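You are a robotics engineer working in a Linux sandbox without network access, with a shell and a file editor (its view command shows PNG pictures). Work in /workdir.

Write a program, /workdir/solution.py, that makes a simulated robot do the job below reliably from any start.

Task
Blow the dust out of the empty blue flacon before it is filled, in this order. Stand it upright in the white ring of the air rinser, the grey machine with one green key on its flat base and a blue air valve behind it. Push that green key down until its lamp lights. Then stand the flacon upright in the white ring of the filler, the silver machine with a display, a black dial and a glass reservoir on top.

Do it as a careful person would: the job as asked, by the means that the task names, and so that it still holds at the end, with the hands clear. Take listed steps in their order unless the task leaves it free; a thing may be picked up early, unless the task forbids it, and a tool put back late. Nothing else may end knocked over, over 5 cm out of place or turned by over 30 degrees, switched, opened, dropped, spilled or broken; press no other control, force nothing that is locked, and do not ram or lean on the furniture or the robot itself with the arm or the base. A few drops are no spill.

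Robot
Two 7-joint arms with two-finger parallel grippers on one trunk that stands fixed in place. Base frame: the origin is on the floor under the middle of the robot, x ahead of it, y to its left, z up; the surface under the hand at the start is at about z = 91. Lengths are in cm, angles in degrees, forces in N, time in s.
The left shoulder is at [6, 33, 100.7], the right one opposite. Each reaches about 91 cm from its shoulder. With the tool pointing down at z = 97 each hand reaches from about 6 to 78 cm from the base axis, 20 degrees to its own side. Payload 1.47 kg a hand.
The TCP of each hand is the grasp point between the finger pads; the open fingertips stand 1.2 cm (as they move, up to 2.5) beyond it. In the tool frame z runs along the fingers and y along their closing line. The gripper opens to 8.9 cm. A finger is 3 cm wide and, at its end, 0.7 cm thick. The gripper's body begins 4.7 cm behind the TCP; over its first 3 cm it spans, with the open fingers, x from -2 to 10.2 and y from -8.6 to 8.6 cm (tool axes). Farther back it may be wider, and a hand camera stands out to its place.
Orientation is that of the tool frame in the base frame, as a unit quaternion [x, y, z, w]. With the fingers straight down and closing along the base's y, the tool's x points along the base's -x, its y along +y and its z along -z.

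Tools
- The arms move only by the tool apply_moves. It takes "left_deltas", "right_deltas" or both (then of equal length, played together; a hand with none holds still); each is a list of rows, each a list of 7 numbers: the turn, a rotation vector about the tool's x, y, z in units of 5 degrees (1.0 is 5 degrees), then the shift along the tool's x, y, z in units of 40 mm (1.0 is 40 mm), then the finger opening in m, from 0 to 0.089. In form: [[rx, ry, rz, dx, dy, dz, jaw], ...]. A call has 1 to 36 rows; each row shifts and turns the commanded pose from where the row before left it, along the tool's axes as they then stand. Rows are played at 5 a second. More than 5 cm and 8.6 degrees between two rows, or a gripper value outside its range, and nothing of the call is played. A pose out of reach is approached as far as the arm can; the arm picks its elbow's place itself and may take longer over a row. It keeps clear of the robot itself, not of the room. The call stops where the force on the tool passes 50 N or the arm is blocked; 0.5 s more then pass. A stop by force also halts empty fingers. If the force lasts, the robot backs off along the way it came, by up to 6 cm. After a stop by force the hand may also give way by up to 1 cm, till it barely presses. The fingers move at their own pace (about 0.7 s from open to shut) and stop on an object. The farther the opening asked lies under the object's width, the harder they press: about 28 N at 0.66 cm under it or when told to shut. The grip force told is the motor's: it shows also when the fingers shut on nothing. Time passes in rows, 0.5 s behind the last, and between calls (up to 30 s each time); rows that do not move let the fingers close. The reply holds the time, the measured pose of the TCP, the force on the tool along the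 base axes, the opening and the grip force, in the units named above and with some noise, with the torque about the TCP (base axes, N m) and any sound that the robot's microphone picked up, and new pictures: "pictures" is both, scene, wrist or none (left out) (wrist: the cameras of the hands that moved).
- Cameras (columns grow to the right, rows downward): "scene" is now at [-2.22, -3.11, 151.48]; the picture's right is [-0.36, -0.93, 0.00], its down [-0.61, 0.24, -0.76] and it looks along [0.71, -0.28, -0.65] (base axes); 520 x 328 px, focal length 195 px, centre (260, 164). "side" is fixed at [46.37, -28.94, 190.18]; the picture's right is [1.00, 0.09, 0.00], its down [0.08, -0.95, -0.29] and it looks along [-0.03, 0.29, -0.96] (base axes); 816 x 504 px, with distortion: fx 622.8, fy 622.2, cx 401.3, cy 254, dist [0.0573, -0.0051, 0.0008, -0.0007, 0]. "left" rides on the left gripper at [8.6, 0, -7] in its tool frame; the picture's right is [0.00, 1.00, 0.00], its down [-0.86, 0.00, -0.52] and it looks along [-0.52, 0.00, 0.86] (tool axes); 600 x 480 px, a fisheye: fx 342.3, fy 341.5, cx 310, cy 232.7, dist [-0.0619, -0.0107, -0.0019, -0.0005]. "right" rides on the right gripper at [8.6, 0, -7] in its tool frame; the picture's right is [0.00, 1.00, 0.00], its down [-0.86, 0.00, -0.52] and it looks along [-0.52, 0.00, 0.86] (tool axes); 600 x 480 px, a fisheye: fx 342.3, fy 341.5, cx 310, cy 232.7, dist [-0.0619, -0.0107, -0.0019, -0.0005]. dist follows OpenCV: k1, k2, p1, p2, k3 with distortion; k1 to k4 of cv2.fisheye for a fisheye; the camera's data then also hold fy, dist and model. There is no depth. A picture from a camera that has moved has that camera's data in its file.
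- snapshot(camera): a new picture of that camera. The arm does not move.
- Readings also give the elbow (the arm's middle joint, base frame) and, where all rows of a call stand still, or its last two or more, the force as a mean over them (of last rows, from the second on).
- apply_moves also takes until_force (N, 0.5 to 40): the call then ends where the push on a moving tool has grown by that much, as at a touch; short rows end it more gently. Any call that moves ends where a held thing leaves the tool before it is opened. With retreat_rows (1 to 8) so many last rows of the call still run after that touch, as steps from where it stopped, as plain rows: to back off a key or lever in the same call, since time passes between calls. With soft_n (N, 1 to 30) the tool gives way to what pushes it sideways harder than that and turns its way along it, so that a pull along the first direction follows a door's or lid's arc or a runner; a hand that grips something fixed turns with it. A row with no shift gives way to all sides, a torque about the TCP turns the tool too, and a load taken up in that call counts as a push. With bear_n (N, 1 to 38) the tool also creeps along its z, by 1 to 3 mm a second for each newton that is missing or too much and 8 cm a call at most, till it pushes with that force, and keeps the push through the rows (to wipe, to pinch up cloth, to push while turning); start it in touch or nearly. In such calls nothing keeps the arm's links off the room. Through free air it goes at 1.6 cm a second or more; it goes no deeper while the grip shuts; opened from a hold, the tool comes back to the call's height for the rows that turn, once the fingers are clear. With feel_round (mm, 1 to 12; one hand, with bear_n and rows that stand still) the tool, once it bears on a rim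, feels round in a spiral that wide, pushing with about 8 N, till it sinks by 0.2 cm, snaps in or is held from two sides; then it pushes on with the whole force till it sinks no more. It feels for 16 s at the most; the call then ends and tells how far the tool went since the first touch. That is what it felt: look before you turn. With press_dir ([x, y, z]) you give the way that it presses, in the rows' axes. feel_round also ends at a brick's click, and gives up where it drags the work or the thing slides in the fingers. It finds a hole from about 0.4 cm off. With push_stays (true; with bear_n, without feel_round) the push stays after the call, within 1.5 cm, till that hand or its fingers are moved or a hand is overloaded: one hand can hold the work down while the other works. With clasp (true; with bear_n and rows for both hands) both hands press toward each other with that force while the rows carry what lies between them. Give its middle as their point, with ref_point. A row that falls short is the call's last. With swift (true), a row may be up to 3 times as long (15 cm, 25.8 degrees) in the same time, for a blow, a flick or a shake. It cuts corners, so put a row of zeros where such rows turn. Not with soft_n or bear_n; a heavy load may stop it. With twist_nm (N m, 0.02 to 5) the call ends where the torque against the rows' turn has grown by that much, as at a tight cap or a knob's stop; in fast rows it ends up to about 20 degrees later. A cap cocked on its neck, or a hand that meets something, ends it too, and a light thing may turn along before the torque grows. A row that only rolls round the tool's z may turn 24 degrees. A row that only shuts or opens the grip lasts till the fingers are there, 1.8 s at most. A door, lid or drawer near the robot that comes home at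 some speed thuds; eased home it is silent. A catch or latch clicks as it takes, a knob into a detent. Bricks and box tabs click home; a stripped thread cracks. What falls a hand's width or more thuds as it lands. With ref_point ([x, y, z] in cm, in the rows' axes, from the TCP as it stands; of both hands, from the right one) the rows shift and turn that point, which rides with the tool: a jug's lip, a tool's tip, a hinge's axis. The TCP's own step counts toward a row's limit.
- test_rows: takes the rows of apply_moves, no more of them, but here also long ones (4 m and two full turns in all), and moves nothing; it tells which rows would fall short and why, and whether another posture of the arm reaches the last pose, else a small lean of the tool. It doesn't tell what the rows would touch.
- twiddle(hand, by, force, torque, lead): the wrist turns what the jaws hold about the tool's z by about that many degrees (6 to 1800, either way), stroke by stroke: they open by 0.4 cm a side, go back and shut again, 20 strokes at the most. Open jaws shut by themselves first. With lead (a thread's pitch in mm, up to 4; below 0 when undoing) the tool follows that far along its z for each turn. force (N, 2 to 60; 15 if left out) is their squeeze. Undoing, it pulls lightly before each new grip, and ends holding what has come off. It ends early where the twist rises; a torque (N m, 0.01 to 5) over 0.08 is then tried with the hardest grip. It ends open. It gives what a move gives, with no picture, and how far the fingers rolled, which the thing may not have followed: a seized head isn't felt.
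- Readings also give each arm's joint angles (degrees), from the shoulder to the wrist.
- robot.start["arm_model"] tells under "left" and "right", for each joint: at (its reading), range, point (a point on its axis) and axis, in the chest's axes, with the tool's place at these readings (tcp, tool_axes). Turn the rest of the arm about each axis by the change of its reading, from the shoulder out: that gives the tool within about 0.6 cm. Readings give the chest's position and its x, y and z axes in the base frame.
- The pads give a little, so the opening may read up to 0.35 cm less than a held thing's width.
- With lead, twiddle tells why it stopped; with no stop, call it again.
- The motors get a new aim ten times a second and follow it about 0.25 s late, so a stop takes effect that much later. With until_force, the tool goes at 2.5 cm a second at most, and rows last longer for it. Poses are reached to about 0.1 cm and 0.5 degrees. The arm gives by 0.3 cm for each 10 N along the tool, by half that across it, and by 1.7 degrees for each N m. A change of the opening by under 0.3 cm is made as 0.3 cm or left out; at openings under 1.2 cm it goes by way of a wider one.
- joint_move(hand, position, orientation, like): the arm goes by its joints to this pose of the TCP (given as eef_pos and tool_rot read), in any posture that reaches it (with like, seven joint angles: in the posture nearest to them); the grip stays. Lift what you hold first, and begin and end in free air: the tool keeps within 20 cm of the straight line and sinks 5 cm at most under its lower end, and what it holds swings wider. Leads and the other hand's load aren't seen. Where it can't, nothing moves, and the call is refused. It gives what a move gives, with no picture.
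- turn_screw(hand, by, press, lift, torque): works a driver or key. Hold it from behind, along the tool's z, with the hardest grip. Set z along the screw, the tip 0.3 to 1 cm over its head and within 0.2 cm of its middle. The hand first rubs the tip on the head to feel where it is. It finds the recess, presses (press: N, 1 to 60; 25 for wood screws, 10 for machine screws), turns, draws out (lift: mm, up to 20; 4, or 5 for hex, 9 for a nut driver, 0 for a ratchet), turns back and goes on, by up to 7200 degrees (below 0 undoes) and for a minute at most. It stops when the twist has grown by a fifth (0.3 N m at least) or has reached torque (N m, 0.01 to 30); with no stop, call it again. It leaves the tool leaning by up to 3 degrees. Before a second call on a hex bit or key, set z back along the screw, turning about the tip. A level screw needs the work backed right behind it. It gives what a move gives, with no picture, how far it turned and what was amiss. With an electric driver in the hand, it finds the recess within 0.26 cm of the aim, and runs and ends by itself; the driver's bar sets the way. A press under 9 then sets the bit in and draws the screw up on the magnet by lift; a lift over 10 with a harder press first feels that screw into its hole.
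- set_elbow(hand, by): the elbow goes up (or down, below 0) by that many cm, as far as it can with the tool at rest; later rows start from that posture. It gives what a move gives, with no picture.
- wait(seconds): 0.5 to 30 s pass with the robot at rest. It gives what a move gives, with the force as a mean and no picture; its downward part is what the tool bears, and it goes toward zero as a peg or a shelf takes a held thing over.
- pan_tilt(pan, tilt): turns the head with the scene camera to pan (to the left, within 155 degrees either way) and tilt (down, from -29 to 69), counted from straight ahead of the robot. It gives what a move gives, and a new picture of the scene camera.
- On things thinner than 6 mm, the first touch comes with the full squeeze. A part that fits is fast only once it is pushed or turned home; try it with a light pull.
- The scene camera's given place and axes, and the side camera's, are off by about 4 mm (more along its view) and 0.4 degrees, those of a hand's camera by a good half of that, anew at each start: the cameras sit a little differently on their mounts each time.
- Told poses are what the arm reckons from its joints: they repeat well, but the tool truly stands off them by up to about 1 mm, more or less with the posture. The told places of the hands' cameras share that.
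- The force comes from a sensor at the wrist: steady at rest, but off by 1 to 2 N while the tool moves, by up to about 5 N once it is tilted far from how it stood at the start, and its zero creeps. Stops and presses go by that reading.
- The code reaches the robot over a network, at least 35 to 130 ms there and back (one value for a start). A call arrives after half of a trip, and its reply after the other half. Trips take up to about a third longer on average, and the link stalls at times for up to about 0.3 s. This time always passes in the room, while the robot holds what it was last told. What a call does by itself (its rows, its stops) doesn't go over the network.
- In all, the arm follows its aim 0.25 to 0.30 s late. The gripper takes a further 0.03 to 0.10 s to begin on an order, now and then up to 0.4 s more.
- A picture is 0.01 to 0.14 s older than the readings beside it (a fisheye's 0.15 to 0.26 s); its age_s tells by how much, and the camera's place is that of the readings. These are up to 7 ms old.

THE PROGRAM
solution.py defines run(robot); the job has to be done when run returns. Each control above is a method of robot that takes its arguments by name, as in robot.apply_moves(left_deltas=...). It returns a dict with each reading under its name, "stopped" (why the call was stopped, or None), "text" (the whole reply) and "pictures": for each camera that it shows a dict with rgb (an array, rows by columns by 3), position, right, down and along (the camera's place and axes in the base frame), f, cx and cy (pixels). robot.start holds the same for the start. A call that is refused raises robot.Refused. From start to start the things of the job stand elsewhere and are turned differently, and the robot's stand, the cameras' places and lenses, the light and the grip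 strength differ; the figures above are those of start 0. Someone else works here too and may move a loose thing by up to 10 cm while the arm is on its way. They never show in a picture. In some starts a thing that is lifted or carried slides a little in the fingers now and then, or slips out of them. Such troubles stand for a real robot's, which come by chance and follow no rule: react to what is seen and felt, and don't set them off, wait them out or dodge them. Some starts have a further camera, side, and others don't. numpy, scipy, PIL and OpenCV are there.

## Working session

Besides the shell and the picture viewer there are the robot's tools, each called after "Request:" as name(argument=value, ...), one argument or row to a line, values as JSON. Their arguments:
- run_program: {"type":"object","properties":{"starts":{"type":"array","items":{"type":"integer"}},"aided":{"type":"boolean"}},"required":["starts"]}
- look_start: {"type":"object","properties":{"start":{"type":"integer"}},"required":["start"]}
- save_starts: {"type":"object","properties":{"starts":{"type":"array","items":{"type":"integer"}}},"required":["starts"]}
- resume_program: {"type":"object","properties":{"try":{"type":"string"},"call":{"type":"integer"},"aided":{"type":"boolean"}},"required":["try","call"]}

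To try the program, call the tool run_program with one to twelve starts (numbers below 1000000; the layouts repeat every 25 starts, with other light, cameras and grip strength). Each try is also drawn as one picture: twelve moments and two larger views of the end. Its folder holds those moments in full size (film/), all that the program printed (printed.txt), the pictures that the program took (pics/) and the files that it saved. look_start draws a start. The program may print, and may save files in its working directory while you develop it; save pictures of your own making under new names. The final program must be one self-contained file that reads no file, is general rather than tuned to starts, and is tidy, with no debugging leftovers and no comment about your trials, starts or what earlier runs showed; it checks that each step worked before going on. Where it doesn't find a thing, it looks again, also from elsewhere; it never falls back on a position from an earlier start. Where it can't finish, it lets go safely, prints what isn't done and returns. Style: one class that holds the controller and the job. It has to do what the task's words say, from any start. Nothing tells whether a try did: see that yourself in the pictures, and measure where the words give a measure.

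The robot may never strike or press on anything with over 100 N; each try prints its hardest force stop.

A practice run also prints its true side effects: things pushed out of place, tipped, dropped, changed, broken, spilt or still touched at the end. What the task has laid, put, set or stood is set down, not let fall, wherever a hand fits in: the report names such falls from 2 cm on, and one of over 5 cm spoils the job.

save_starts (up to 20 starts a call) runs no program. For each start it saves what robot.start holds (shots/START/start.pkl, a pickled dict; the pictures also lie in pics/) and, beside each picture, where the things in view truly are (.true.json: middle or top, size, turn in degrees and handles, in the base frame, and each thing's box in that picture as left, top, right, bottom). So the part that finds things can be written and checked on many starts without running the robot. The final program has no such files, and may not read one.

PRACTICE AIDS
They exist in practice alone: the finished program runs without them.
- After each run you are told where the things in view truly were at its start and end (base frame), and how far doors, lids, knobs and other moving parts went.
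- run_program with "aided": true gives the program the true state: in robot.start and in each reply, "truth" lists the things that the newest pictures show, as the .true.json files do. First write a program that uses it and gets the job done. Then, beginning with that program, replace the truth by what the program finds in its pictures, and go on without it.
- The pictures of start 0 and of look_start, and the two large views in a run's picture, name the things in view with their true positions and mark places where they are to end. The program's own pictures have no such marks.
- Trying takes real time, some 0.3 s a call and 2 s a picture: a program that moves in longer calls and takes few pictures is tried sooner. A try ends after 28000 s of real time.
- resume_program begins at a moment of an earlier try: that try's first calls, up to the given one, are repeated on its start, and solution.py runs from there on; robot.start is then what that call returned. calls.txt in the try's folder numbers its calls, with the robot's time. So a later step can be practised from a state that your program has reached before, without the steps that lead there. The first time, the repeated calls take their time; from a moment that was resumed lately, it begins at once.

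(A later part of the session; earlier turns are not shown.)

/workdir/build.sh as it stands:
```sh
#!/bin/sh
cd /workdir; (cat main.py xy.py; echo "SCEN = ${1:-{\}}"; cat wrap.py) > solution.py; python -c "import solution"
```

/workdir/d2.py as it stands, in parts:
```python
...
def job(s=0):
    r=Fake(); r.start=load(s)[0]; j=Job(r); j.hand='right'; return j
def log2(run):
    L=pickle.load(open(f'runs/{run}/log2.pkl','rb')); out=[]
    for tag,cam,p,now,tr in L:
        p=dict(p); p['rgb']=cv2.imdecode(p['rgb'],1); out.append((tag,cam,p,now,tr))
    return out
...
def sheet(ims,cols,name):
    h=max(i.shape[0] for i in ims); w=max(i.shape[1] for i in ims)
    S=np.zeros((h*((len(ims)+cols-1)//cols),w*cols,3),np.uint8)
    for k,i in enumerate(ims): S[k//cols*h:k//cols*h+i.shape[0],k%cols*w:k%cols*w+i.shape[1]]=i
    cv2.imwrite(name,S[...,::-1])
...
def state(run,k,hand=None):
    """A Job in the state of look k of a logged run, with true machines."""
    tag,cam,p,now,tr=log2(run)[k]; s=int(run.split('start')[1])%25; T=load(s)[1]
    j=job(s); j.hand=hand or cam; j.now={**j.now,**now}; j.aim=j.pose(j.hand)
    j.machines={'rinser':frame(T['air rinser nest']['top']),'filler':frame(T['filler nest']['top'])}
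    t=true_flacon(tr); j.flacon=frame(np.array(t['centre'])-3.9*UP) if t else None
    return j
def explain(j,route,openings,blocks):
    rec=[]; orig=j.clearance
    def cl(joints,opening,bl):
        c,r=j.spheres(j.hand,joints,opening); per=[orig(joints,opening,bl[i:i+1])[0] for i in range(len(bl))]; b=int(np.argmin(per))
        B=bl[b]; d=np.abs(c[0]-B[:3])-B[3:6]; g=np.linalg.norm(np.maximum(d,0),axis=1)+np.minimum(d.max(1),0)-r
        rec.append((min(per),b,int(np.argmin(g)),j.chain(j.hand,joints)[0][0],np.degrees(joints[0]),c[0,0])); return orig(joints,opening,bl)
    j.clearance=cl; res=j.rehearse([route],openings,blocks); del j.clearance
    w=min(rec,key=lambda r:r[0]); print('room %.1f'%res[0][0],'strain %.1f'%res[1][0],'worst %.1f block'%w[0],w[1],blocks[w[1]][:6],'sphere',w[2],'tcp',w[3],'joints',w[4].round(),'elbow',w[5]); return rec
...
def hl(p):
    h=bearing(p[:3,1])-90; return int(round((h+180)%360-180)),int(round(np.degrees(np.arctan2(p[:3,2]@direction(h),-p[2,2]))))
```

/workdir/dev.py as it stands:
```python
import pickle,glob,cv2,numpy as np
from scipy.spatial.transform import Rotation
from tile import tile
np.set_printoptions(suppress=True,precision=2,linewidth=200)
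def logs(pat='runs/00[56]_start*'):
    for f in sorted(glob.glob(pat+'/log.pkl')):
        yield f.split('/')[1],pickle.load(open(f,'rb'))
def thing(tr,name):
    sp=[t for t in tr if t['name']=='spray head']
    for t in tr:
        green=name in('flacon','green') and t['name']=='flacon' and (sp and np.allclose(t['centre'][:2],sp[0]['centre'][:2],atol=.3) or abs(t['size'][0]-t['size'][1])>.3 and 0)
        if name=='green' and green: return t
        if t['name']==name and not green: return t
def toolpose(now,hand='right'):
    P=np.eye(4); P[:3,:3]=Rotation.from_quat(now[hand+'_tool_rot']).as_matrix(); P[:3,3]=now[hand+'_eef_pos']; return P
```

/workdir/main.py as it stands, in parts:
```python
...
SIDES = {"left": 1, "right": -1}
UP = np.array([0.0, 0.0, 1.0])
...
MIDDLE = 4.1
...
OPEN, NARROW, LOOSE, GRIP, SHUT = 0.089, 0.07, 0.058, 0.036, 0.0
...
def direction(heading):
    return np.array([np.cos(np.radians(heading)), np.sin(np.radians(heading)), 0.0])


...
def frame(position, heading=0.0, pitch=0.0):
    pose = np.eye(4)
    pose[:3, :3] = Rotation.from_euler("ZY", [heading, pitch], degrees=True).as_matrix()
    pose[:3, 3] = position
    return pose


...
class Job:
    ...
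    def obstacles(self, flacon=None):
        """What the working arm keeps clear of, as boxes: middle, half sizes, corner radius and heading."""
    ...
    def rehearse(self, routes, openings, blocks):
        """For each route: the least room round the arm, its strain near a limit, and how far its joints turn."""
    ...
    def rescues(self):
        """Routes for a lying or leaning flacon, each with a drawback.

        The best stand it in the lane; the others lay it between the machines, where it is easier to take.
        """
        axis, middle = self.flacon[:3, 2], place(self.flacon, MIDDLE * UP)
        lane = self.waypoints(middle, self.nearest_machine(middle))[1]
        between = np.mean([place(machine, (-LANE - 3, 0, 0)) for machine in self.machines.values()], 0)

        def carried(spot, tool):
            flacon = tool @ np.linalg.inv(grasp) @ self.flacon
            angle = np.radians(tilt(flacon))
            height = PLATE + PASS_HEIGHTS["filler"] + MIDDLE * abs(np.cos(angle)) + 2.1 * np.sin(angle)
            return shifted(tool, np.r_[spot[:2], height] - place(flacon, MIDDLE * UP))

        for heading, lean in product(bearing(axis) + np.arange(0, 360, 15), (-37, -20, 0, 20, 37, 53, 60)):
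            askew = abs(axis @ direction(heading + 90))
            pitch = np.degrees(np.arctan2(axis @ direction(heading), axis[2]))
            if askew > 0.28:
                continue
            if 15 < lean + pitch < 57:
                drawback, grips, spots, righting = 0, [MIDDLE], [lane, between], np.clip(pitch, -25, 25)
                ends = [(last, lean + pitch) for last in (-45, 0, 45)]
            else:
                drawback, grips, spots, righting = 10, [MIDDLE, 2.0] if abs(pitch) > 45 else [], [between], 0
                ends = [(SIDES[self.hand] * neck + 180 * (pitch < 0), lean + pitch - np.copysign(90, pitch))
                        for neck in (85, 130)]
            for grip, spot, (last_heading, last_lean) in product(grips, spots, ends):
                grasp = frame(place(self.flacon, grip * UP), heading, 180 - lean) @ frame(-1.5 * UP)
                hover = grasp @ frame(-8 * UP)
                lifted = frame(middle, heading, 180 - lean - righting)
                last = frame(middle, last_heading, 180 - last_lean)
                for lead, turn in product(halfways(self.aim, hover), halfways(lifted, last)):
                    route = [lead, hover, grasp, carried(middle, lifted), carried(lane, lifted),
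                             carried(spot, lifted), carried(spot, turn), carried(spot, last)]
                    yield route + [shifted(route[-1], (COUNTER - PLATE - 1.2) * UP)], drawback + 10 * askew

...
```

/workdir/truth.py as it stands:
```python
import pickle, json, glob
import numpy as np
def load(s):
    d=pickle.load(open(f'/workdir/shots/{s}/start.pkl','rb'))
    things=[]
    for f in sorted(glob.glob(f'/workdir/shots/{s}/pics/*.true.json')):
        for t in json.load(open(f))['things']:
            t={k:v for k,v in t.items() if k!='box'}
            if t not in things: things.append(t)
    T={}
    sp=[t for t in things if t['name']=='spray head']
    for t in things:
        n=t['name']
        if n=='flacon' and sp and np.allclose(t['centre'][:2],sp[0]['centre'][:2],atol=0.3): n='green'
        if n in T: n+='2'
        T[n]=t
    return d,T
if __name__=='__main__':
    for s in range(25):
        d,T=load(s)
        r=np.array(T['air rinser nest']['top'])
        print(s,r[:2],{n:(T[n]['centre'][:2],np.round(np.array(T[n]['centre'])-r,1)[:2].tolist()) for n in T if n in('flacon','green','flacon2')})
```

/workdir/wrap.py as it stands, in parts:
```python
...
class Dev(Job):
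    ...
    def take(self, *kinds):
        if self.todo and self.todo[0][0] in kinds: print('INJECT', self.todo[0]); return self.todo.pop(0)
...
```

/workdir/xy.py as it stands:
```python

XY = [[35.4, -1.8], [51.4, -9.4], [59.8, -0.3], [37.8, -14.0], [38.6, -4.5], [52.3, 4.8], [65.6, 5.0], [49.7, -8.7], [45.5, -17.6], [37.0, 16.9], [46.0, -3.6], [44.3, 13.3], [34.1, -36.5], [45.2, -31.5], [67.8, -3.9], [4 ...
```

```bash
cd /workdir && cat > t54.py <<'E'
from d2 import *
import sys
np.set_printoptions(suppress=True,precision=1,linewidth=200)
def case(run,k,foot,t,b):
    j=state(run,k); j.flacon=frame(foot,b,t)
    routes,dr=zip(*j.rescues()); op=[OPEN, OPEN, NARROW] + [0.044] * 6; bl=j.obstacles()
    print(run,k,j.hand,len(routes))
    R=np.array(routes)
    for n in (1,2,3,4,5,6,7,8,9):
        room,strain,_=j.rehearse(R[:,:n],op[:n],bl); i=np.argmax(room); print(n,'best %.1f'%room[i],'ok',(room>0).sum(),hl(R[i,2]),hl(R[i,7]),sorted({hl(r[2]) for r in R[room>0]})[:8])
    return j,R,op,bl,room
for a in [('021_start23',13,[74.8,17.8,95.0],75,0),('021_start23',17,[74.8,17.8,95.0],75,0),('021_start2',16,[72.6,23.18,96.06],91,-143)]:
    j,R,op,bl,room=case(*a); explain(j,R[np.argmax(room)],op,bl)
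E
python t54.py
```

```text
021_start23 13 right 378
1 best 2.9 ok 51 (15, 60) (-85, 44) [(-15, 37), (-15, 53), (-15, 60), (0, 37), (0, 53), (0, 60), (15, 37), (15, 53)]
2 best 2.9 ok 27 (15, 60) (-85, 44) [(0, 53), (0, 60), (15, 37), (15, 53), (15, 60)]
3 best 0.7 ok 9 (15, 53) (-85, 37) [(0, 60), (15, 53), (15, 60)]
4 best 0.7 ok 9 (15, 53) (-85, 37) [(0, 60), (15, 53), (15, 60)]
5 best 0.7 ok 9 (15, 53) (-85, 37) [(0, 60), (15, 53), (15, 60)]
6 best 0.7 ok 9 (15, 53) (-85, 37) [(0, 60), (15, 53), (15, 60)]
7 best 0.7 ok 6 (15, 53) (-85, 37) [(0, 60), (15, 53), (15, 60)]
8 best -5.0 ok 0 (0, -37) (-45, 38) []
9 best -5.0 ok 0 (0, -37) (-45, 38) []
room -5.0 strain 1.2 worst -2.8 block 9 [ 86.9 -30.5 100.2   4.6  12.5   7.2] sphere 43 tcp [ 84.9 -20.5 106.3] joints [  13.   61.    5.   21.  -25.   69. -158.] elbow [ 33.3 -26.2 110.3]
021_start23 17 left 378
1 best 4.4 ok 78 (15, 60) (85, 44) [(-15, 20), (-15, 37), (-15, 53), (-15, 60), (0, 0), (0, 20), (0, 37), (0, 53)]
2 best 4.1 ok 54 (15, 53) (85, 37) [(-15, 53), (-15, 60), (0, 20), (0, 37), (0, 53), (0, 60), (15, 20), (15, 37)]
3 best 0.7 ok 18 (0, 53) (85, 38) [(-15, 53), (-15, 60), (0, 53), (0, 60), (15, 53), (15, 60)]
4 best 0.7 ok 18 (0, 53) (85, 38) [(-15, 53), (-15, 60), (0, 53), (0, 60), (15, 53), (15, 60)]
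5 best 0.7 ok 15 (0, 53) (85, 38) [(-15, 60), (0, 53), (0, 60), (15, 53), (15, 60)]
6 best 0.7 ok 15 (0, 53) (85, 38) [(-15, 60), (0, 53), (0, 60), (15, 53), (15, 60)]
7 best 0.7 ok 8 (0, 53) (85, 38) [(-15, 60), (0, 53), (0, 60), (15, 53), (15, 60)]
8 best -1.9 ok 0 (0, 20) (85, 5) []
9 best -1.9 ok 0 (0, 20) (85, 5) []
room -1.8 strain 0.9 worst -1.8 block 3 [ 77.   18.  106.5   3.    3.    1.5] sphere 37 tcp [76.2 17.8 96.9] joints [  15.   36.   -2.   73.   -4.   52. -165.] elbow [ 26.9  27.7 121.2]
021_start2 16 right 292
1 best 7.6 ok 90 (37, 60) (95, 59) [(-158, -37), (-143, -37), (-128, -37), (22, 20), (22, 37), (22, 53), (22, 60), (37, 20)]
2 best 6.0 ok 64 (52, 53) (95, 52) [(-158, -37), (-143, -37), (-128, -37), (22, 37), (22, 53), (22, 60), (37, 37), (37, 53)]
3 best 1.2 ok 24 (22, 37) (95, 36) [(22, 37), (22, 53), (22, 60), (37, 37), (37, 53), (37, 60), (52, 53), (52, 60)]
4 best 1.2 ok 24 (22, 37) (95, 36) [(22, 37), (22, 53), (22, 60), (37, 37), (37, 53), (37, 60), (52, 53), (52, 60)]
5 best 1.2 ok 24 (37, 37) (95, 36) [(22, 37), (22, 53), (22, 60), (37, 37), (37, 53), (37, 60), (52, 53), (52, 60)]
6 best 1.2 ok 24 (37, 37) (95, 36) [(22, 37), (22, 53), (22, 60), (37, 37), (37, 53), (37, 60), (52, 53), (52, 60)]
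7 best 1.2 ok 15 (22, 37) (50, 36) [(22, 37), (22, 53), (22, 60), (37, 53), (52, 53), (52, 60)]
8 best 1.2 ok 11 (22, 53) (95, 52) [(22, 53), (37, 53), (52, 53), (52, 60)]
9 best -0.4 ok 0 (37, 37) (50, 36) []
room -5.0 strain 1.1 worst -0.4 block 3 [ 72.   23.  106.5   3.    3.    1.5] sphere 14 tcp [70.3 21.4 97.6] joints [  31.   65.   33.   34.  -39.   49. -165.] elbow [ 29.  -16.  108.9]
```

```bash
cd /workdir && cat > ed2.py <<'E'
s=open('main.py').read()
def rep(a,b):
    global s
    assert s.count(a)==1,(s.count(a),a); s=s.replace(a,b)
rep('''                drawback, grips, spots, righting = 0, [MIDDLE], [lane, between], np.clip(pitch, -25, 25)
                ends = [(last, lean + pitch) for last in (-45, 0, 45)]
            else:
                drawback, grips, spots, righting = 10, [MIDDLE, 2.0] if abs(pitch) > 45 else [], [between], 0
                ends = [(SIDES[self.hand] * neck + 180 * (pitch < 0), lean + pitch - np.copysign(90, pitch))
                        for neck in (85, 130)]
            for grip, spot, (last_heading, last_lean) in product(grips, spots, ends):
''','''                grips, spots, righting = [MIDDLE], [lane, between], np.clip(pitch, -25, 25)
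                ends = [(last, lean + pitch, 0) for last in (-45, 0, 45)]
            else:
                grips, spots, righting = [MIDDLE, 2.0] if abs(pitch) > 45 else [], [between], 0
                flat = min(lean + pitch - np.copysign(90, pitch), 42)
                ends = [(SIDES[self.hand] * neck + 180 * (pitch < 0), flat, 10) for neck in (85, 130)]
                ends += [(heading, flat, 20)] if np.linalg.norm((middle - between)[:2]) > 6 else []
            for grip, spot, (last_heading, last_lean, drawback) in product(grips, spots, ends):
''')
rep('''        The best stand it in the lane; the others lay it between the machines, where it is easier to take.
''','''        The best stand it in the lane. The others lay it between the machines, where it is easier to take, if
        possible with its neck toward the hand's own side.
''')
open('main.py','w').write(s)
E
python ed2.py; cat > t55.py <<'E'
from d2 import *
import sys
from multiprocessing import Pool
def one(a):
    s,name,t,b=a; res=[]
    for run,k in CASES[s]:
        j=state(run,k); seat=j.machines[name][:3,3]
        mid=seat+(1.8*direction(b)+3.05*UP if t>45 else 0.5*direction(b)+4.5*UP)
        j.flacon=frame(mid,b,t)@frame(-MIDDLE*UP)
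        routes,dr=zip(*j.rescues()); room,strain,_=j.rehearse(np.array(routes),[OPEN, OPEN, NARROW] + [0.044] * 6,j.obstacles())
        ok=room>-0.3; res.append('%s %s'%(j.hand[0],'%2d'%(min(np.array(dr)[ok])//10*10) if ok.any() else '--'))
        if ok.any(): break
    return a,res
CASES={77:[('021_start23',13),('021_start23',17)],72:[('021_start2',16),('021_start2',18)]}
A=[(s,n,t,b) for s in (77,) for n in ('rinser','filler') for t in (17,80) for b in range(0,360,45) if not (n=='filler' and t==80 and b in (0,315,45,270))]
with Pool(2) as P:
    for r in P.imap(one,A): print(r,flush=True)
E
OMP_NUM_THREADS=1 OPENBLAS_NUM_THREADS=1 timeout 570 python t55.py
```

```text
((77, 'rinser', 17, 0), ['r --', 'l --'])
((77, 'rinser', 17, 45), ['r --', 'l --'])
((77, 'rinser', 17, 90), ['r --', 'l  0'])
((77, 'rinser', 17, 135), ['r  0'])
((77, 'rinser', 17, 180), ['r  0'])
((77, 'rinser', 17, 225), ['r --', 'l  0'])
((77, 'rinser', 17, 270), ['r  0'])
((77, 'rinser', 17, 315), ['r --', 'l --'])
((77, 'rinser', 80, 0), ['r 20'])
((77, 'rinser', 80, 45), ['r 20'])
((77, 'rinser', 80, 90), ['r --', 'l --'])
((77, 'rinser', 80, 135), ['r --', 'l 10'])
((77, 'rinser', 80, 180), ['r 10'])
((77, 'rinser', 80, 225), ['r 10'])
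((77, 'rinser', 80, 270), ['r --', 'l --'])
((77, 'rinser', 80, 315), ['r --', 'l --'])
((77, 'filler', 17, 0), ['r  0'])
((77, 'filler', 17, 45), ['r  0'])
((77, 'filler', 17, 90), ['r  0'])
((77, 'filler', 17, 135), ['r  0'])
((77, 'filler', 17, 180), ['r  0'])
((77, 'filler', 17, 225), ['r  0'])
((77, 'filler', 17, 270), ['r  0'])
((77, 'filler', 17, 315), ['r  0'])
((77, 'filler', 80, 90), ['r --', 'l --'])
((77, 'filler', 80, 135), ['r  0'])
((77, 'filler', 80, 180), ['r  0'])
((77, 'filler', 80, 225), ['r --', 'l --'])
```

```bash
cd /workdir && cat > ed3.py <<'E'
s=open('main.py').read()
def rep(a,b):
    global s
    assert s.count(a)==1,(s.count(a),a); s=s.replace(a,b)
rep('''            if 15 < lean + pitch < 57:
                grips, spots, righting = [MIDDLE], [lane, between], np.clip(pitch, -25, 25)
                ends = [(last, lean + pitch, 0) for last in (-45, 0, 45)]
''','''            if 15 < lean + pitch < 76:
                upright = min(lean + pitch, 57)  # from a small remaining lean it rights itself
                grips, spots, righting = [MIDDLE], [lane, between], np.clip(upright - lean, -25, 25)
                ends = [(last, upright, 0.3 * (lean + pitch - upright)) for last in (-45, 0, 45)]
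''')
open('main.py','w').write(s)
E
python ed3.py; sed -i 's/^A=.*/A=[(77,"rinser",t,b) for t in (16,21) for b in (0,20,45,315,340)]+[(77,"rinser",78,b) for b in (20,330,345)]+[(77,"filler",t,b) for t in (30,45) for b in (0,340)]/' t55.py; OMP_NUM_THREADS=1 OPENBLAS_NUM_THREADS=1 timeout 570 python t55.py
```

```text
((77, 'rinser', 16, 0), ['r  0'])
((77, 'rinser', 16, 20), ['r  0'])
((77, 'rinser', 16, 45), ['r  0'])
((77, 'rinser', 16, 315), ['r  0'])
((77, 'rinser', 16, 340), ['r  0'])
((77, 'rinser', 21, 0), ['r  0'])
((77, 'rinser', 21, 20), ['r  0'])
((77, 'rinser', 21, 45), ['r  0'])
((77, 'rinser', 21, 315), ['r --', 'l  0'])
((77, 'rinser', 21, 340), ['r  0'])
((77, 'rinser', 78, 20), ['r 20'])
((77, 'rinser', 78, 330), ['r --', 'l --'])
((77, 'rinser', 78, 345), ['r 20'])
((77, 'filler', 30, 0), ['r  0'])
((77, 'filler', 30, 340), ['r  0'])
((77, 'filler', 45, 0), ['r 10'])
((77, 'filler', 45, 340), ['r 10'])
```

```bash
cd /workdir && ./build.sh "{23:[('rinser',1.0,0),('filler',1.0,0)], 5:[('rinser',0.7,0),('filler',0.7,0)], 2:[('rinser',-1.1,0),('filler',0.3,0,1.0)]}"
```

```text
(no output)
```

Request:
run_program(
  starts=[23,5,2],
  aided=true,
)

```text
start 23: the program ran to its end; ended at 139 s after 70 calls; force stops 0; side effects: flacon tipped; picture: runs/022_start23/film.png
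truly, at the start (base frame, cm): flacon middle [55.6, 8.0, 94.9], turned -8.0 degrees; air rinser nest top [77.0, 18.0, 93.0], turned -90.0 degrees; blow key of the air rinser middle [71.5, 11.4, 93.4], slid to -0.0 (shut 0.0, open 0.3); filler nest top [77.0, -23.0, 93.0], turned -90.0 degrees; polishing cloth middle [57.7, 34.2, 91.1], its own corners [[66.0, 25.4, 91.1], [66.6, 42.1, 91.2], [49.9, 42.8, 91.1], [49.3, 26.1, 91.2]], 100% lying open
truly, at the end (base frame, cm): flacon middle [58.4, -4.2, 93.1], turned -53.0 degrees; air rinser nest top [77.0, 18.0, 93.0], turned -90.0 degrees; blow key of the air rinser middle [71.5, 11.4, 93.4], slid to -0.0 (shut 0.0, open 0.3); filler nest top [77.0, -23.0, 93.0], turned -90.0 degrees; dose dial of the flacon filler middle [72.9, -32.8, 97.2], turned to 0.0 degrees (shut 0.0, open 120.0); top left bottling bench drawer middle [72.7, 13.6, 78.7], slid to 0.0 (shut 0.0, open 47.5); fill key of the flacon filler middle [73.6, -40.5, 95.8], slid to -0.0 (shut 0.0, open 0.3); power switch of the flacon filler middle [76.6, -41.0, 105.9], turned to -0.0 degrees (shut 0.0, open 50.0); air valve of the air rinser middle [90.8, 18.0, 113.5], turned to 90.0 degrees (shut 0.0, open 90.0); polishing cloth middle [57.7, 34.2, 91.1], its own corners [[66.0, 25.4, 91.1], [66.6, 42.1, 91.2], [49.9, 42.8, 91.1], [49.3, 26.1, 91.2]], 100% lying open
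truly, parts that move: blow key of the air rinser slides from 0 (shut) to 3 (open) mm: -0 at the start, -0 to -0 on the way, -0 at the end; air valve of the air rinser turns from 0 (shut) to 90 (open) degrees: 90 at the start, 90 to 90 on the way, 90 at the end; top left bottling bench drawer slides from 0 (shut) to 475 (open) mm: 0 at the start, 0 to 0 on the way, 0 at the end; second left bottling bench drawer slides from 0 (shut) to 475 (open) mm: 0 at the start, 0 to 0 on the way, 0 at the end; dose dial of the flacon filler turns from 0 (shut) to 120 (open) degrees: 0 at the start, 0 to 0 on the way, 0 at the end; fill key of the flacon filler slides from 0 (shut) to 3 (open) mm: -0 at the start, -0 to -0 on the way, -0 at the end; power switch of the flacon filler turns from 0 (shut) to 50 (open) degrees: -0 at the start, -0 to -0 on the way, -0 at the end
Setback: injected.
Setback: a move was stopped (stopped in row 22 (right hand): the held thing left the tool; the commanded pose 
Setback: the arm finds no free way.
Setback: the arm finds no free way.
Setback: the arm finds no free way.
Setback: the arm finds no free way.
Setback: the arm finds no free way.
Setback: the arm finds no free way.
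Setback: the arm finds no free way.
Setback: the arm finds no free way.
Setback: the arm finds no free way.
Setback: the arm finds no free way.
Setback: the arm finds no free way.
Setback: the arm finds no free way.
Not done: the flacon does not stand in the filler's ring and is not blown out.
time
138.9

start 5: the program ran to its end; ended at 885 s after 322 calls; force stops 0; side effects: none; picture: runs/022_start5/film.png
truly, at the start (base frame, cm): flacon middle [52.3, 4.8, 94.9], turned 64.0 degrees; air rinser nest top [77.0, 18.0, 93.0], turned -90.0 degrees; blow key of the air rinser middle [71.5, 11.4, 93.4], slid to -0.0 (shut 0.0, open 0.3); filler nest top [77.0, -23.0, 93.0], turned -90.0 degrees
truly, at the end (base frame, cm): flacon middle [77.0, -23.0, 96.9], turned 161.0 degrees; air rinser nest top [77.0, 18.0, 93.0], turned -90.0 degrees; blow key of the air rinser middle [71.5, 11.4, 93.4], slid to -0.0 (shut 0.0, open 0.3); filler nest top [77.0, -23.0, 93.0], turned -90.0 degrees
truly, parts that move: blow key of the air rinser slides from 0 (shut) to 3 (open) mm: -0 at the start, -0 to 3 on the way, -0 at the end; air valve of the air rinser turns from 0 (shut) to 90 (open) degrees: 90 at the start, 90 to 90 on the way, 90 at the end; top left bottling bench drawer slides from 0 (shut) to 475 (open) mm: 0 at the start, 0 to 0 on the way, 0 at the end; second left bottling bench drawer slides from 0 (shut) to 475 (open) mm: 0 at the start, 0 to 0 on the way, 0 at the end; dose dial of the flacon filler turns from 0 (shut) to 120 (open) degrees: 0 at the start, 0 to 0 on the way, 0 at the end; fill key of the flacon filler slides from 0 (shut) to 3 (open) mm: -0 at the start, -0 to -0 on the way, -0 at the end; power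 switch of the flacon filler turns from 0 (shut) to 50 (open) degrees: -0 at the start, -0 to -0 on the way, -0 at the end; pump switch of the vacuum tester turns from 0 (shut) to 50 (open) degrees: -0 at the start, -0 to -0 on the way, -0 at the end
Setback: injected.
Setback: a move was stopped (stopped in row 4 (right hand): the force on the tool changed by as much as was as
Setback: a move was stopped (stopped in row 2 (right hand): the force on the tool changed by as much as was as
Setback: the fallen flacon is not seen clearly.
Setback: a move was stopped (stopped in row 4 (right hand): the force on the tool changed by as much as was as
Setback: a move was stopped (stopped in row 3 (right hand): the force on the tool changed by as much as was as
Setback: a move was stopped (stopped in row 4 (right hand): the force on the tool changed by as much as was as
Setback: a move was stopped (stopped in row 4 (right hand): the force on the tool changed by as much as was as
Setback: the arm finds no free way.
Setback: a move fell short.
Setback: the flacon is no longer in the rinser's ring.
Setback: the arm finds no free way.
Setback: injected.
Done: the flacon is blown out and stands in the filler's ring.
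time
884.7

start 2: the program ran to its end; ended at 299 s after 142 calls; force stops 0; side effects: none; picture: runs/022_start2/film.png
truly, at the start (base frame, cm): flacon middle [59.8, -0.3, 94.9], turned -108.0 degrees; air rinser nest top [72.0, 23.0, 93.0], turned -90.0 degrees; blow key of the air rinser middle [66.5, 16.4, 93.4], slid to -0.0 (shut 0.0, open 0.3); filler nest top [72.0, -18.0, 93.0], turned -90.0 degrees; dose dial of the flacon filler middle [67.9, -27.8, 97.2], turned to 0.0 degrees (shut 0.0, open 120.0); polishing cloth middle [52.7, 39.3, 91.1], its own corners [[61.0, 30.4, 91.1], [61.5, 47.1, 91.2], [44.8, 47.8, 91.1], [44.3, 31.1, 91.2]], 100% lying open; power switch of the flacon filler middle [71.6, -36.0, 105.9], turned to -0.0 degrees (shut 0.0, open 50.0)
truly, at the end (base frame, cm): flacon middle [71.9, -18.1, 96.9], turned -97.0 degrees; air rinser nest top [72.0, 23.0, 93.0], turned -90.0 degrees; blow key of the air rinser middle [66.5, 16.4, 93.4], slid to -0.0 (shut 0.0, open 0.3); filler nest top [72.0, -18.0, 93.0], turned -90.0 degrees; polishing cloth middle [52.7, 39.3, 91.1], its own corners [[61.0, 30.4, 91.1], [61.5, 47.1, 91.2], [44.8, 47.8, 91.1], [44.3, 31.1, 91.2]], 100% lying open
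truly, parts that move: blow key of the air rinser slides from 0 (shut) to 3 (open) mm: -0 at the start, -0 to 3 on the way, -0 at the end; dose dial of the flacon filler turns from 0 (shut) to 120 (open) degrees: 0 at the start, 0 to 0 on the way, 0 at the end; power switch of the flacon filler turns from 0 (shut) to 50 (open) degrees: -0 at the start, -0 to -0 on the way, -0 at the end; air valve of the air rinser turns from 0 (shut) to 90 (open) degrees: 90 at the start, 90 to 90 on the way, 90 at the end; top left bottling bench drawer slides from 0 (shut) to 475 (open) mm: 0 at the start, 0 to 0 on the way, 0 at the end; second left bottling bench drawer slides from 0 (shut) to 475 (open) mm: 0 at the start, 0 to 0 on the way, 0 at the end; fill key of the flacon filler slides from 0 (shut) to 3 (open) mm: -0 at the start, -0 to -0 on the way, -0 at the end; pump switch of the vacuum tester turns from 0 (shut) to 50 (open) degrees: -0 at the start, -0 to -0 on the way, -0 at the end
Setback: injected.
Setback: the flacon is no longer in the rinser's ring.
Setback: a move was stopped (stopped in row 11 (right hand): the force on the tool changed by as much as was a
Setback: injected.
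Setback: a move was stopped (stopped in row 11 (right hand): the force on the tool changed by as much as was a
Done: the flacon is blown out and stands in the filler's ring.
time
299.4
```

```bash
cd /workdir && cp main.py solution.py; for s in 23 2; do echo == $s; sed -n '/INJECT/,$p' runs/022_start$s/out.txt | grep -v "measure_hold\|measure_standing\|look_round #\|   go #" | cut -c1-180 | head -42; done
```

```text
== 23
INJECT ('rinser', 1.0, 0)
Setback: injected.
 12  49.3 survey           q0.56 op8.87 at [83.31 21.48 94.36] rel [ 46.44  35.68 -27.74] ax TILT 97 to -143 err [ 2.05 -0.09 -2.1 ] tilt 74
 13  53.6 hover            q0.51 op8.87 at [75.07 15.99 95.  ] rel [  5.63  -1.64 -13.05] ax TILT 73 to 43 err [-0.63 -0.72  0.18] tilt 74
   set_upright #549/558 room 0.5 strain 0.5 travel 6.9 (28, 53) (28, 35)
 14  60.1 hover            q0.52 op8.87 at [80.21 20.29 96.19] rel [12.36  0.81 -5.13] ax TILT 99 to -142 err [-1.6  -0.82 -0.43] tilt 74
   set_upright #215/406 room 0.5 strain 0.7 travel 4.8 (23, 53) (50, 42)
 15  69.9 hover            q0.59 op8.87 at [75.93 16.71 95.14] rel [ 6.21 -0.64 -6.19] ax TILT 77 to 40 err [ 0.49 -0.45  0.04] tilt 74
   set_upright #51/568 room -0.2 strain 0.8 travel 6.6 (40, 53) (40, 40)
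 16  83.0 hover            q0.60 op8.87 at [75.88 16.65 95.22] rel [ 5.57 -0.06 -6.17] ax TILT 78 to 41 err [ 0.26 -0.53  0.03] tilt 74
   stop stopped in row 22 (right hand): the held thing left the tool [-0.4, -0.7, 0.7] []
   stop stopped in row 5 (right hand): the force on the tool changed [-1.0, -0.2, 1.9] []
Setback: a move was stopped (stopped in row 22 (right hand): the held thing left the tool; the commanded pose is now the measured one).
   no way go -5.0
Setback: the arm finds no free way.
   no way go -5.0
Setback: the arm finds no free way.
   no way go -5.0
Setback: the arm finds no free way.
   no way go -5.0
Setback: the arm finds no free way.
   no way go -5.0
Setback: the arm finds no free way.
   no way go -5.0
Setback: the arm finds no free way.
   no way go -5.0
Setback: the arm finds no free way.
   no way go -5.0
Setback: the arm finds no free way.
   no way go -5.0
Setback: the arm finds no free way.
   no way go -5.0
Setback: the arm finds no free way.
   no way go -5.0
Setback: the arm finds no free way.
   no way go -5.0
Setback: the arm finds no free way.
Not done: the flacon does not stand in the filler's ring and is not blown out.
== 2
INJECT ('rinser', -1.1, 0)
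Setback: injected.
 13  53.5 survey           q0.56 op8.87 at [72.04 22.91 93.42] rel [ 35.07  36.23 -28.59] ax TILT 8 to 130 err [ 0.15  0.45 -0.02] tilt 20
 14  58.0 hover            q0.51 op8.87 at [71.46 23.51 93.23] rel [ 11.1    0.35 -14.72] ax [-2.5 -5.3] err [-0.22  0.25 -0.19] tilt 20
 15  62.1 hover            q0.47 op8.87 at [71.64 23.36 93.35] rel [ 11.37   0.11 -14.64] ax [-5.   0.3] err [ 0.08  0.25 -0.06] tilt 20
   plan #11/19 room 0.8 strain 0.8 travel 6.3
 16  68.8 hover            q0.58 op8.87 at [71.63 23.01 93.43] rel [ 11.19  -0.14 -12.51] ax [-0.5  1.8] err [0.13 0.18 0.03] tilt 20
 17  68.8 stands_in        q0.56 op8.87 at [71.68 23.09 93.47] rel [ 11.26  -0.08 -12.47] ax [-0.1  1.5] err [0.22 0.22 0.07] tilt 20
   blow #0/4 room 1.3 strain 0.0 travel 0.7
   key facing 0.2
 19  73.2 stands_in        q0.57 op0.00 at [71.75 22.93 93.7 ] rel [10.43  4.76 -7.96] ax [-1.9  4.7] err [0.12 0.28 0.29] tilt 20
 20  73.2 stands_in        q0.59 op0.00 at [71.73 22.93 93.69] rel [10.41  4.76 -7.97] ax [-2.4  4.5] err [0.07 0.27 0.27] tilt 20
Setback: the flacon is no longer in the rinser's ring.
 21  82.1 survey           q0.53 op8.87 at [71.63 22.18 93.34] rel [ 35.63  35.5  -28.74] ax [-4.6  4.3] err [-0.12 -0.41 -0.09] tilt 20
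 22  88.2 hover            q0.50 op8.87 at [71.91 23.57 93.38] rel [ 11.45   0.45 -14.55] ax [-5.  -4.8] err [ 0.07  0.34 -0.05] tilt 20
 23  93.2 hover            q0.54 op8.87 at [72.41 23.39 93.41] rel [ 11.91  -0.09 -14.58] ax TILT 10 to -165 err [ 0.37  0.15 -0.05] tilt 20
 24  99.0 hover            q0.56 op8.87 at [72.41 23.39 93.39] rel [ 11.92   0.26 -14.66] ax TILT 11 to -165 err [ 0.22  0.31 -0.08] tilt 20
   set_upright #541/1120 room 0.4 strain 1.0 travel 4.0 (15, 60) (0, 49)
 25 121.9 hover            q0.52 op8.87 at [71.72 23.29 93.39] rel [ 8.26  0.18 -8.81] ax [-4.8 -0.7] err [-0.01  0.28 -0.02] tilt 20
   stop stopped in row 11 (right hand): the force on the tool change [0.4, 0.1, 0.1] []
   stop stopped in row 7 (right hand): the force on the tool changed [0.1, 0.5, 0.9] []
Setback: a move was stopped (stopped in row 11 (right hand): the force on the tool changed by as much as was asked; the commanded pose now lies on the row's line, as far along as t
 26 145.5 survey           q0.55 op8.87 at [71.6  22.68 93.78] rel [ 35.58  35.99 -28.04] ax [-2.5  1.9] err [-0.62 -0.43  0.77] tilt 0
 27 149.6 hover            q0.59 op8.87 at [72.5  23.46 93.09] rel [ 12.06   0.3  -14.88] ax [-1.2  0.8] err [0.32 0.32 0.09] tilt 0
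 28 155.0 hover            q0.59 op8.87 at [72.43 23.53 93.22] rel [ 12.    -0.08 -14.75] ax [-2.   0.9] err [0.31 0.19 0.21] tilt 0
   plan #12/19 room 0.7 strain 0.7 travel 6.9
 29 159.0 hover            q0.75 op8.87 at [71.59 23.18 93.32] rel [ 11.12   0.06 -12.68] ax [-2.  -0.3] err [-0.59  0.22  0.32] tilt 0
 30 159.0 stands_in        q0.73 op8.87 at [71.66 23.17 93.3 ] rel [ 11.17   0.02 -12.7 ] ax [-0.5  0.2] err [-0.43  0.21  0.3 ] tilt 0
   blow #0/4 room 1.3 strain 0.1 travel 0.8
   key facing 0.7
 32 163.1 stands_in        q0.74 op0.00 at [71.64 23.19 93.36] rel [10.37  4.93 -8.3 ] ax [-0.6  0.1] err [-0.48  0.13  0.36] tilt 0
   glow 0.000
   stop None [-0.6, -0.7, 4.9] ['heard: click']
   glow 0.127
 35 171.7 stands_in        q0.73 op0.00 at [71.66 23.19 93.34] rel [10.39  4.91 -8.38] ax [-0.4  0.3] err [-0.46  0.14  0.34] tilt 0
   plan #78/133 room 0.9 strain 0.7 travel 11.3
ring filler right -20 q0.71 (array([ 71.82, -17.62,  93.11]), np.float64(0.4)) [-0.29  0.29  0.11]
   plan #11/19 room 0.9 strain 0.7 travel 9.5
 37 182.5 hover            q0.71 op8.87 at [72.   23.44 93.28] rel [ 11.64   0.12 -12.7 ] ax [-4.4 -0.4] err [-0.31  0.24  0.27] tilt 0
INJECT ('filler', 0.3, 0, 1.0)
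Setback: injected.
 49 223.1 survey           q0.53 op8.87 at [ 72.96 -18.3   93.16] rel [ 39.59  -4.79 -28.66] ax [ 2.2 -3.7] err [ 0.9  -0.09 -0.25] tilt 21
```

```bash
cd /workdir && sed -n '/INJECT/,$p' runs/022_start5/out.txt | grep -v "measure_hold\|look_round #\|   go #" | cut -c1-170 | head -48
```

```text
INJECT ('rinser', 0.7, 0)
Setback: injected.
 12  50.5 survey           q0.67 op8.89 at [84.99 20.95 93.14] rel [ 48.1   35.3  -28.94] ax TILT 70 to -157 err [ 2.8   1.38 -1.53] tilt 75
 13  54.9 hover            q0.53 op8.89 at [75.91 17.88 91.72] rel [  5.61   1.44 -16.3 ] ax TILT 13 to -90 err [-3.13  0.16 -0.48] tilt 75
   set_upright #248/1078 room 0.8 strain 0.7 travel 3.4 (30, 53) (45, 46)
 14  66.2 hover            q0.57 op8.89 at [80.5  18.98 95.87] rel [12.59 -0.41 -5.69] ax TILT 98 to -165 err [-1.88  0.61 -0.68] tilt 75
   set_upright #307/414 room 0.2 strain 0.6 travel 5.2 (30, 53) (50, 42)
 15  76.1 hover            q0.63 op8.89 at [75.43 17.72 94.89] rel [ 6.5   0.38 -6.17] ax TILT 79 to 14 err [ 0.51  0.01 -0.35] tilt 75
   set_upright #43/522 room 0.5 strain 1.0 travel 5.8 (14, 53) (14, 42)
 16  88.5 hover            q0.65 op8.89 at [80.32 18.79 96.03] rel [10.62 -0.13 -5.03] ax TILT 96 to -165 err [-2.21 -0.08 -0.4 ] tilt 75
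   set_upright #271/414 room 0.1 strain 0.5 travel 7.3 (15, 60) (50, 42)
 17  98.2 hover            q0.59 op8.89 at [80.47 18.69 95.51] rel [12.4  -0.07 -4.95] ax TILT 95 to -166 err [-2.1  -0.1  -0.81] tilt 75
   stop stopped in row 4 (right hand): the force on the tool changed [-0.6, 1.2, 0.1] []
   stop stopped in row 5 (right hand): the force on the tool changed [-0.5, -1.1, 0.4] []
Setback: a move was stopped (stopped in row 4 (right hand): the force on the tool changed by as much as was asked; the commanded pose now lies on the row's line, as far a
   stop stopped in row 9 (right hand): the force on the tool changed [-1.3, -0.9, -3.7] []
 18 121.5 survey           q0.34 op8.89 None err [78.7, 18.4, 96.0] tilt 75
 19 121.5 survey           q0.65 op8.89 at [77.27 17.79 92.62] rel [ 41.59  31.59 -29.38] ax [-0.1 -3.2] err [-1.38 -0.95  0.52] tilt 75
 20 125.7 hover            q0.55 op8.89 at [75.16 17.58 94.36] rel [  9.33  -0.65 -13.61] ax TILT 73 to 11 err [ 0.11 -0.08 -0.49] tilt 75
 21 128.7 hover            q0.54 op8.89 at [74.69 17.63 94.59] rel [  7.13   1.42 -13.38] ax TILT 74 to 13 err [-0.27  0.23 -0.36] tilt 75
 22 132.7 hover            q0.52 op8.89 at [74.72 17.56 94.6 ] rel [  7.36  -0.95 -13.39] ax TILT 74 to 13 err [-0.33  0.   -0.33] tilt 75
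   set_upright #41/486 room 0.3 strain 0.8 travel 6.2 (13, 53) (13, 37)
 23 142.5 hover            q0.51 op8.89 at [75.26 17.7  94.85] rel [ 6.31 -0.05 -6.02] ax TILT 78 to 13 err [ 0.31  0.09 -0.36] tilt 75
   stop stopped in row 2 (right hand): the force on the tool changed [-1.3, -1.3, 0.7] []
   stop stopped in row 2 (right hand): the force on the tool changed [1.3, -3.8, 0.1] []
Setback: a move was stopped (stopped in row 2 (right hand): the force on the tool changed by as much as was asked; the commanded pose now lies on the row's line, as far a
 24 166.5 survey           q0.33 op8.89 None err [78.7, 18.4, 96.0] tilt 75
 25 166.5 survey           q0.66 op8.89 at [77.37 17.65 92.86] rel [ 41.82  31.26 -29.08] ax [-2.2 -0.2] err [-1.41 -0.88  0.76] tilt 75
 26 171.1 hover            q0.54 op8.89 at [75.89 17.8  94.89] rel [ 10.01  -0.52 -13.15] ax TILT 79 to 10 err [ 0.97  0.04 -0.39] tilt 75
 27 175.1 hover            q0.54 op8.89 at [75.29 17.53 94.63] rel [  6.75   1.32 -13.34] ax TILT 76 to 14 err [ 0.25 -0.12 -0.44] tilt 75
 28 178.8 hover            q0.53 op8.89 at [75.03 17.61 94.77] rel [  7.2    1.19 -13.25] ax TILT 77 to 13 err [ 0.05  0.02 -0.35] tilt 75
   set_upright #43/492 room 0.4 strain 0.9 travel 6.1 (13, 53) (13, 40)
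 29 191.1 hover            q0.56 op8.89 at [81.46 19.37 95.4 ] rel [12.3   0.16 -5.61] ax TILT 95 to -164 err [-0.97  0.12 -0.93] tilt 75
   set_upright #286/446 room 0.2 strain 1.0 travel 5.0 (16, 53) (16, 42)
 30 202.0 hover            q0.60 op8.89 at [74.88 17.63 94.52] rel [ 4.94  0.02 -6.27] ax TILT 74 to 12 err [-0.14  0.05 -0.39] tilt 75
   set_upright #41/486 room 0.3 strain 0.9 travel 5.4 (12, 53) (12, 37)
 31 212.9 hover            q0.57 op8.89 at [76.1  17.83 95.09] rel [ 6.93 -0.24 -5.82] ax TILT 102 to 19 err [ 1.13  0.45 -1.71] tilt 75
   set_upright #45/538 room -0.1 strain 1.0 travel 5.8 (19, 53) (19, 42)
 32 224.7 hover            q0.66 op8.89 at [80.95 19.64 93.74] rel [10.9  -0.   -6.72] ax TILT 74 to -160 err [-1.21  0.36 -1.16] tilt 75
Setback: the fallen flacon is not seen clearly.
 33 236.8 survey           q0.26 op8.89 None err [78.7, 18.4, 96.0] tilt 75
 34 236.8 survey           q0.66 op8.89 at [77.41 17.68 92.93] rel [ 14.65  58.45 -29.1 ] ax [-2. -3.] err [-0.78 -1.53  0.83] tilt 75
 35 241.7 hover            q0.58 op8.89 at [84.67 18.87 94.35] rel [ 18.77   0.57 -13.66] ax TILT 77 to -175 err [ 2.19  0.15 -0.75] tilt 75
 36 245.9 hover            q0.55 op8.89 at [75.21 17.51 94.56] rel [  5.93   1.79 -13.44] ax TILT 74 to 13 err [ 0.13 -0.12 -0.38] tilt 75
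 37 249.8 hover            q0.53 op8.89 at [74.93 17.63 94.64] rel [  7.24   1.3  -13.38] ax TILT 75 to 12 err [-0.07  0.08 -0.33] tilt 75
   set_upright #41/486 room 0.3 strain 0.9 travel 6.2 (12, 53) (12, 38)
 38 261.8 hover            q0.55 op8.89 at [81.37 19.29 95.67] rel [12.32  0.05 -5.24] ax TILT 97 to -165 err [-1.07  0.11 -0.79] tilt 75
   set_upright #266/414 room 0.4 strain 1.0 travel 5.6 (15, 53) (15, 42)
```

```bash
cd /workdir && cat > t56.py <<'E'
from d2 import *
L=log2('022_start5')
ims=[cv2.resize(L[k][2]['rgb'],None,fx=.7,fy=.7,interpolation=cv2.INTER_AREA) for k in (17,23)]
for k in (17,23): print(L[k][3]['right_joint angles'],L[k][3]['right_eef_pos'],hl(toolpose(L[k][3],'right')),L[k][3]['right_elbow'])
import glob
F=sorted(glob.glob('runs/022_start23/film/*')); print(F)
ims.append(cv2.resize(cv2.imread(F[-3])[...,::-1],(420,265),interpolation=cv2.INTER_AREA))
sheet(ims,3,'v56.png')
print(np.degrees(job().arms['right']['range']))
E
python t56.py; tail -32 runs/022_start23/calls.txt | cut -c1-150 | head -12
```

```text
[57.9, 40.2, -27.3, 81.1, -51.4, 11.4, -103.4] [68.48, 15.54, 100.46] (15, 60) [19.99, -15.32, 120.09]
[54.8, 42.0, -21.3, 74.4, -30.8, 21.1, -123.5] [69.1, 16.33, 100.87] (13, 53) [21.0, -15.12, 119.21]
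['runs/022_start23/film/00_0s.png', 'runs/022_start23/film/01_13s.png', 'runs/022_start23/film/02_20s.png', 'runs/022_start23/film/03_32s.png', 'runs/022_start23/film/04_45s.png', 'runs/022_start23/film/05_60s.png', 'runs/022_start23/film/06_70s.png', 'runs/022_start23/film/07_91s.png', 'runs/022_start23/film/08_106s.png', 'runs/022_start23/film/09_119s.png', 'runs/022_start23/film/10_126s.png', 'runs/022_start23/film/11_139s.png']
[[-175. -116. -175.   -3. -175.  -95. -175.]
 [ 175.  118.  175.  181.  175.  178.  175.]]
39 83.1 s snapshot
40 90.5 s apply_moves
41 92.2 s apply_moves
42 99.6 s apply_moves
43 104.5 s apply_moves
44 106.1 s apply_moves
45 107.5 s apply_moves
46 112.2 s apply_moves
47 113.2 s apply_moves
48 114.4 s apply_moves
49 115.4 s apply_moves
50 116.7 s apply_moves
```

View /workdir/v56.png

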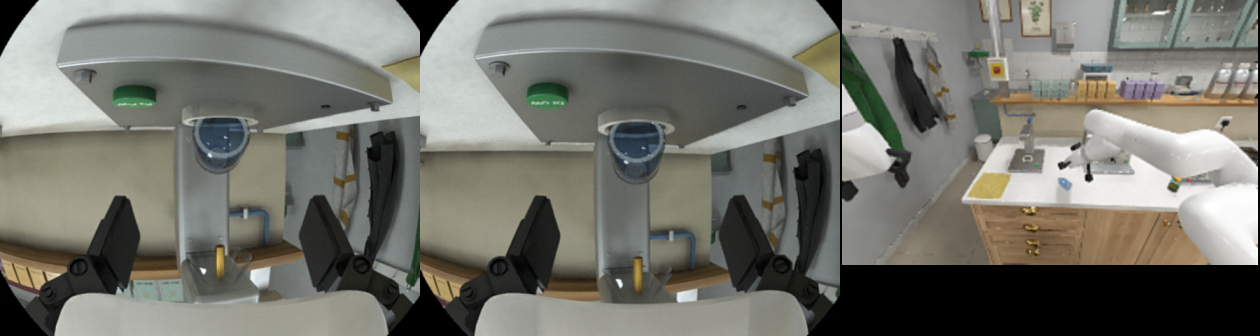

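```bash
cd /workdir && cat > solution.py <<'E'
import pickle
def run(robot):
    s={k:v for k,v in robot.start.items() if k not in ('pictures','text','truth')}
    pickle.dump(s,open('stuck.pkl','wb')); print(s['right_joint angles'],s['right_eef_pos'],s['right_tool_rot'],s['right_elbow'])
E
```

```text
(no output)
```

Request:
resume_program(
  try="022_start23",
  call=46,
)

```text
start 23: the program ran to its end; ended at 112 s after 0 calls; force stops 0; side effects: flacon tipped; picture: runs/023_start23/film.png
truly, at the start (base frame, cm): flacon middle [55.6, 8.0, 94.9], turned -8.0 degrees; air rinser nest top [77.0, 18.0, 93.0], turned -90.0 degrees; blow key of the air rinser middle [71.5, 11.4, 93.4], slid to -0.0 (shut 0.0, open 0.3); filler nest top [77.0, -23.0, 93.0], turned -90.0 degrees; polishing cloth middle [57.7, 34.2, 91.1], its own corners [[66.0, 25.4, 91.1], [66.6, 42.1, 91.2], [49.9, 42.8, 91.1], [49.3, 26.1, 91.2]], 100% lying open
truly, at the end (base frame, cm): flacon middle [58.4, -4.2, 93.1], turned -53.0 degrees; air rinser nest top [77.0, 18.0, 93.0], turned -90.0 degrees; blow key of the air rinser middle [71.5, 11.4, 93.4], slid to -0.0 (shut 0.0, open 0.3); filler nest top [77.0, -23.0, 93.0], turned -90.0 degrees; dose dial of the flacon filler middle [72.9, -32.8, 97.2], turned to 0.0 degrees (shut 0.0, open 120.0); top left bottling bench drawer middle [72.7, 13.6, 78.7], slid to 0.0 (shut 0.0, open 47.5); fill key of the flacon filler middle [73.6, -40.5, 95.8], slid to -0.0 (shut 0.0, open 0.3); power switch of the flacon filler middle [76.6, -41.0, 105.9], turned to -0.0 degrees (shut 0.0, open 50.0); air valve of the air rinser middle [90.8, 18.0, 113.5], turned to 90.0 degrees (shut 0.0, open 90.0); polishing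 cloth middle [57.7, 34.2, 91.1], its own corners [[66.0, 25.4, 91.1], [66.6, 42.1, 91.2], [49.9, 42.8, 91.1], [49.3, 26.1, 91.2]], 100% lying open
truly, parts that move: blow key of the air rinser slides from 0 (shut) to 3 (open) mm: -0 at the start, -0 to -0 on the way, -0 at the end; air valve of the air rinser turns from 0 (shut) to 90 (open) degrees: 90 at the start, 90 to 90 on the way, 90 at the end; top left bottling bench drawer slides from 0 (shut) to 475 (open) mm: 0 at the start, 0 to 0 on the way, 0 at the end; second left bottling bench drawer slides from 0 (shut) to 475 (open) mm: 0 at the start, 0 to 0 on the way, 0 at the end; dose dial of the flacon filler turns from 0 (shut) to 120 (open) degrees: 0 at the start, 0 to 0 on the way, 0 at the end; fill key of the flacon filler slides from 0 (shut) to 3 (open) mm: -0 at the start, -0 to -0 on the way, -0 at the end; power switch of the flacon filler turns from 0 (shut) to 50 (open) degrees: -0 at the start, -0 to -0 on the way, -0 at the end
[29.6, 14.8, -13.6, 86.8, -149.2, -40.3, -39.6] [57.86, -5.61, 106.99] [-0.32, 0.868, 0.132, 0.356] [17.4, -27.92, 127.69]
```

```bash
cd /workdir && cp main_v7.py solution.py; ls runs | tail -2
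```

```text
022_start5
023_start23
```

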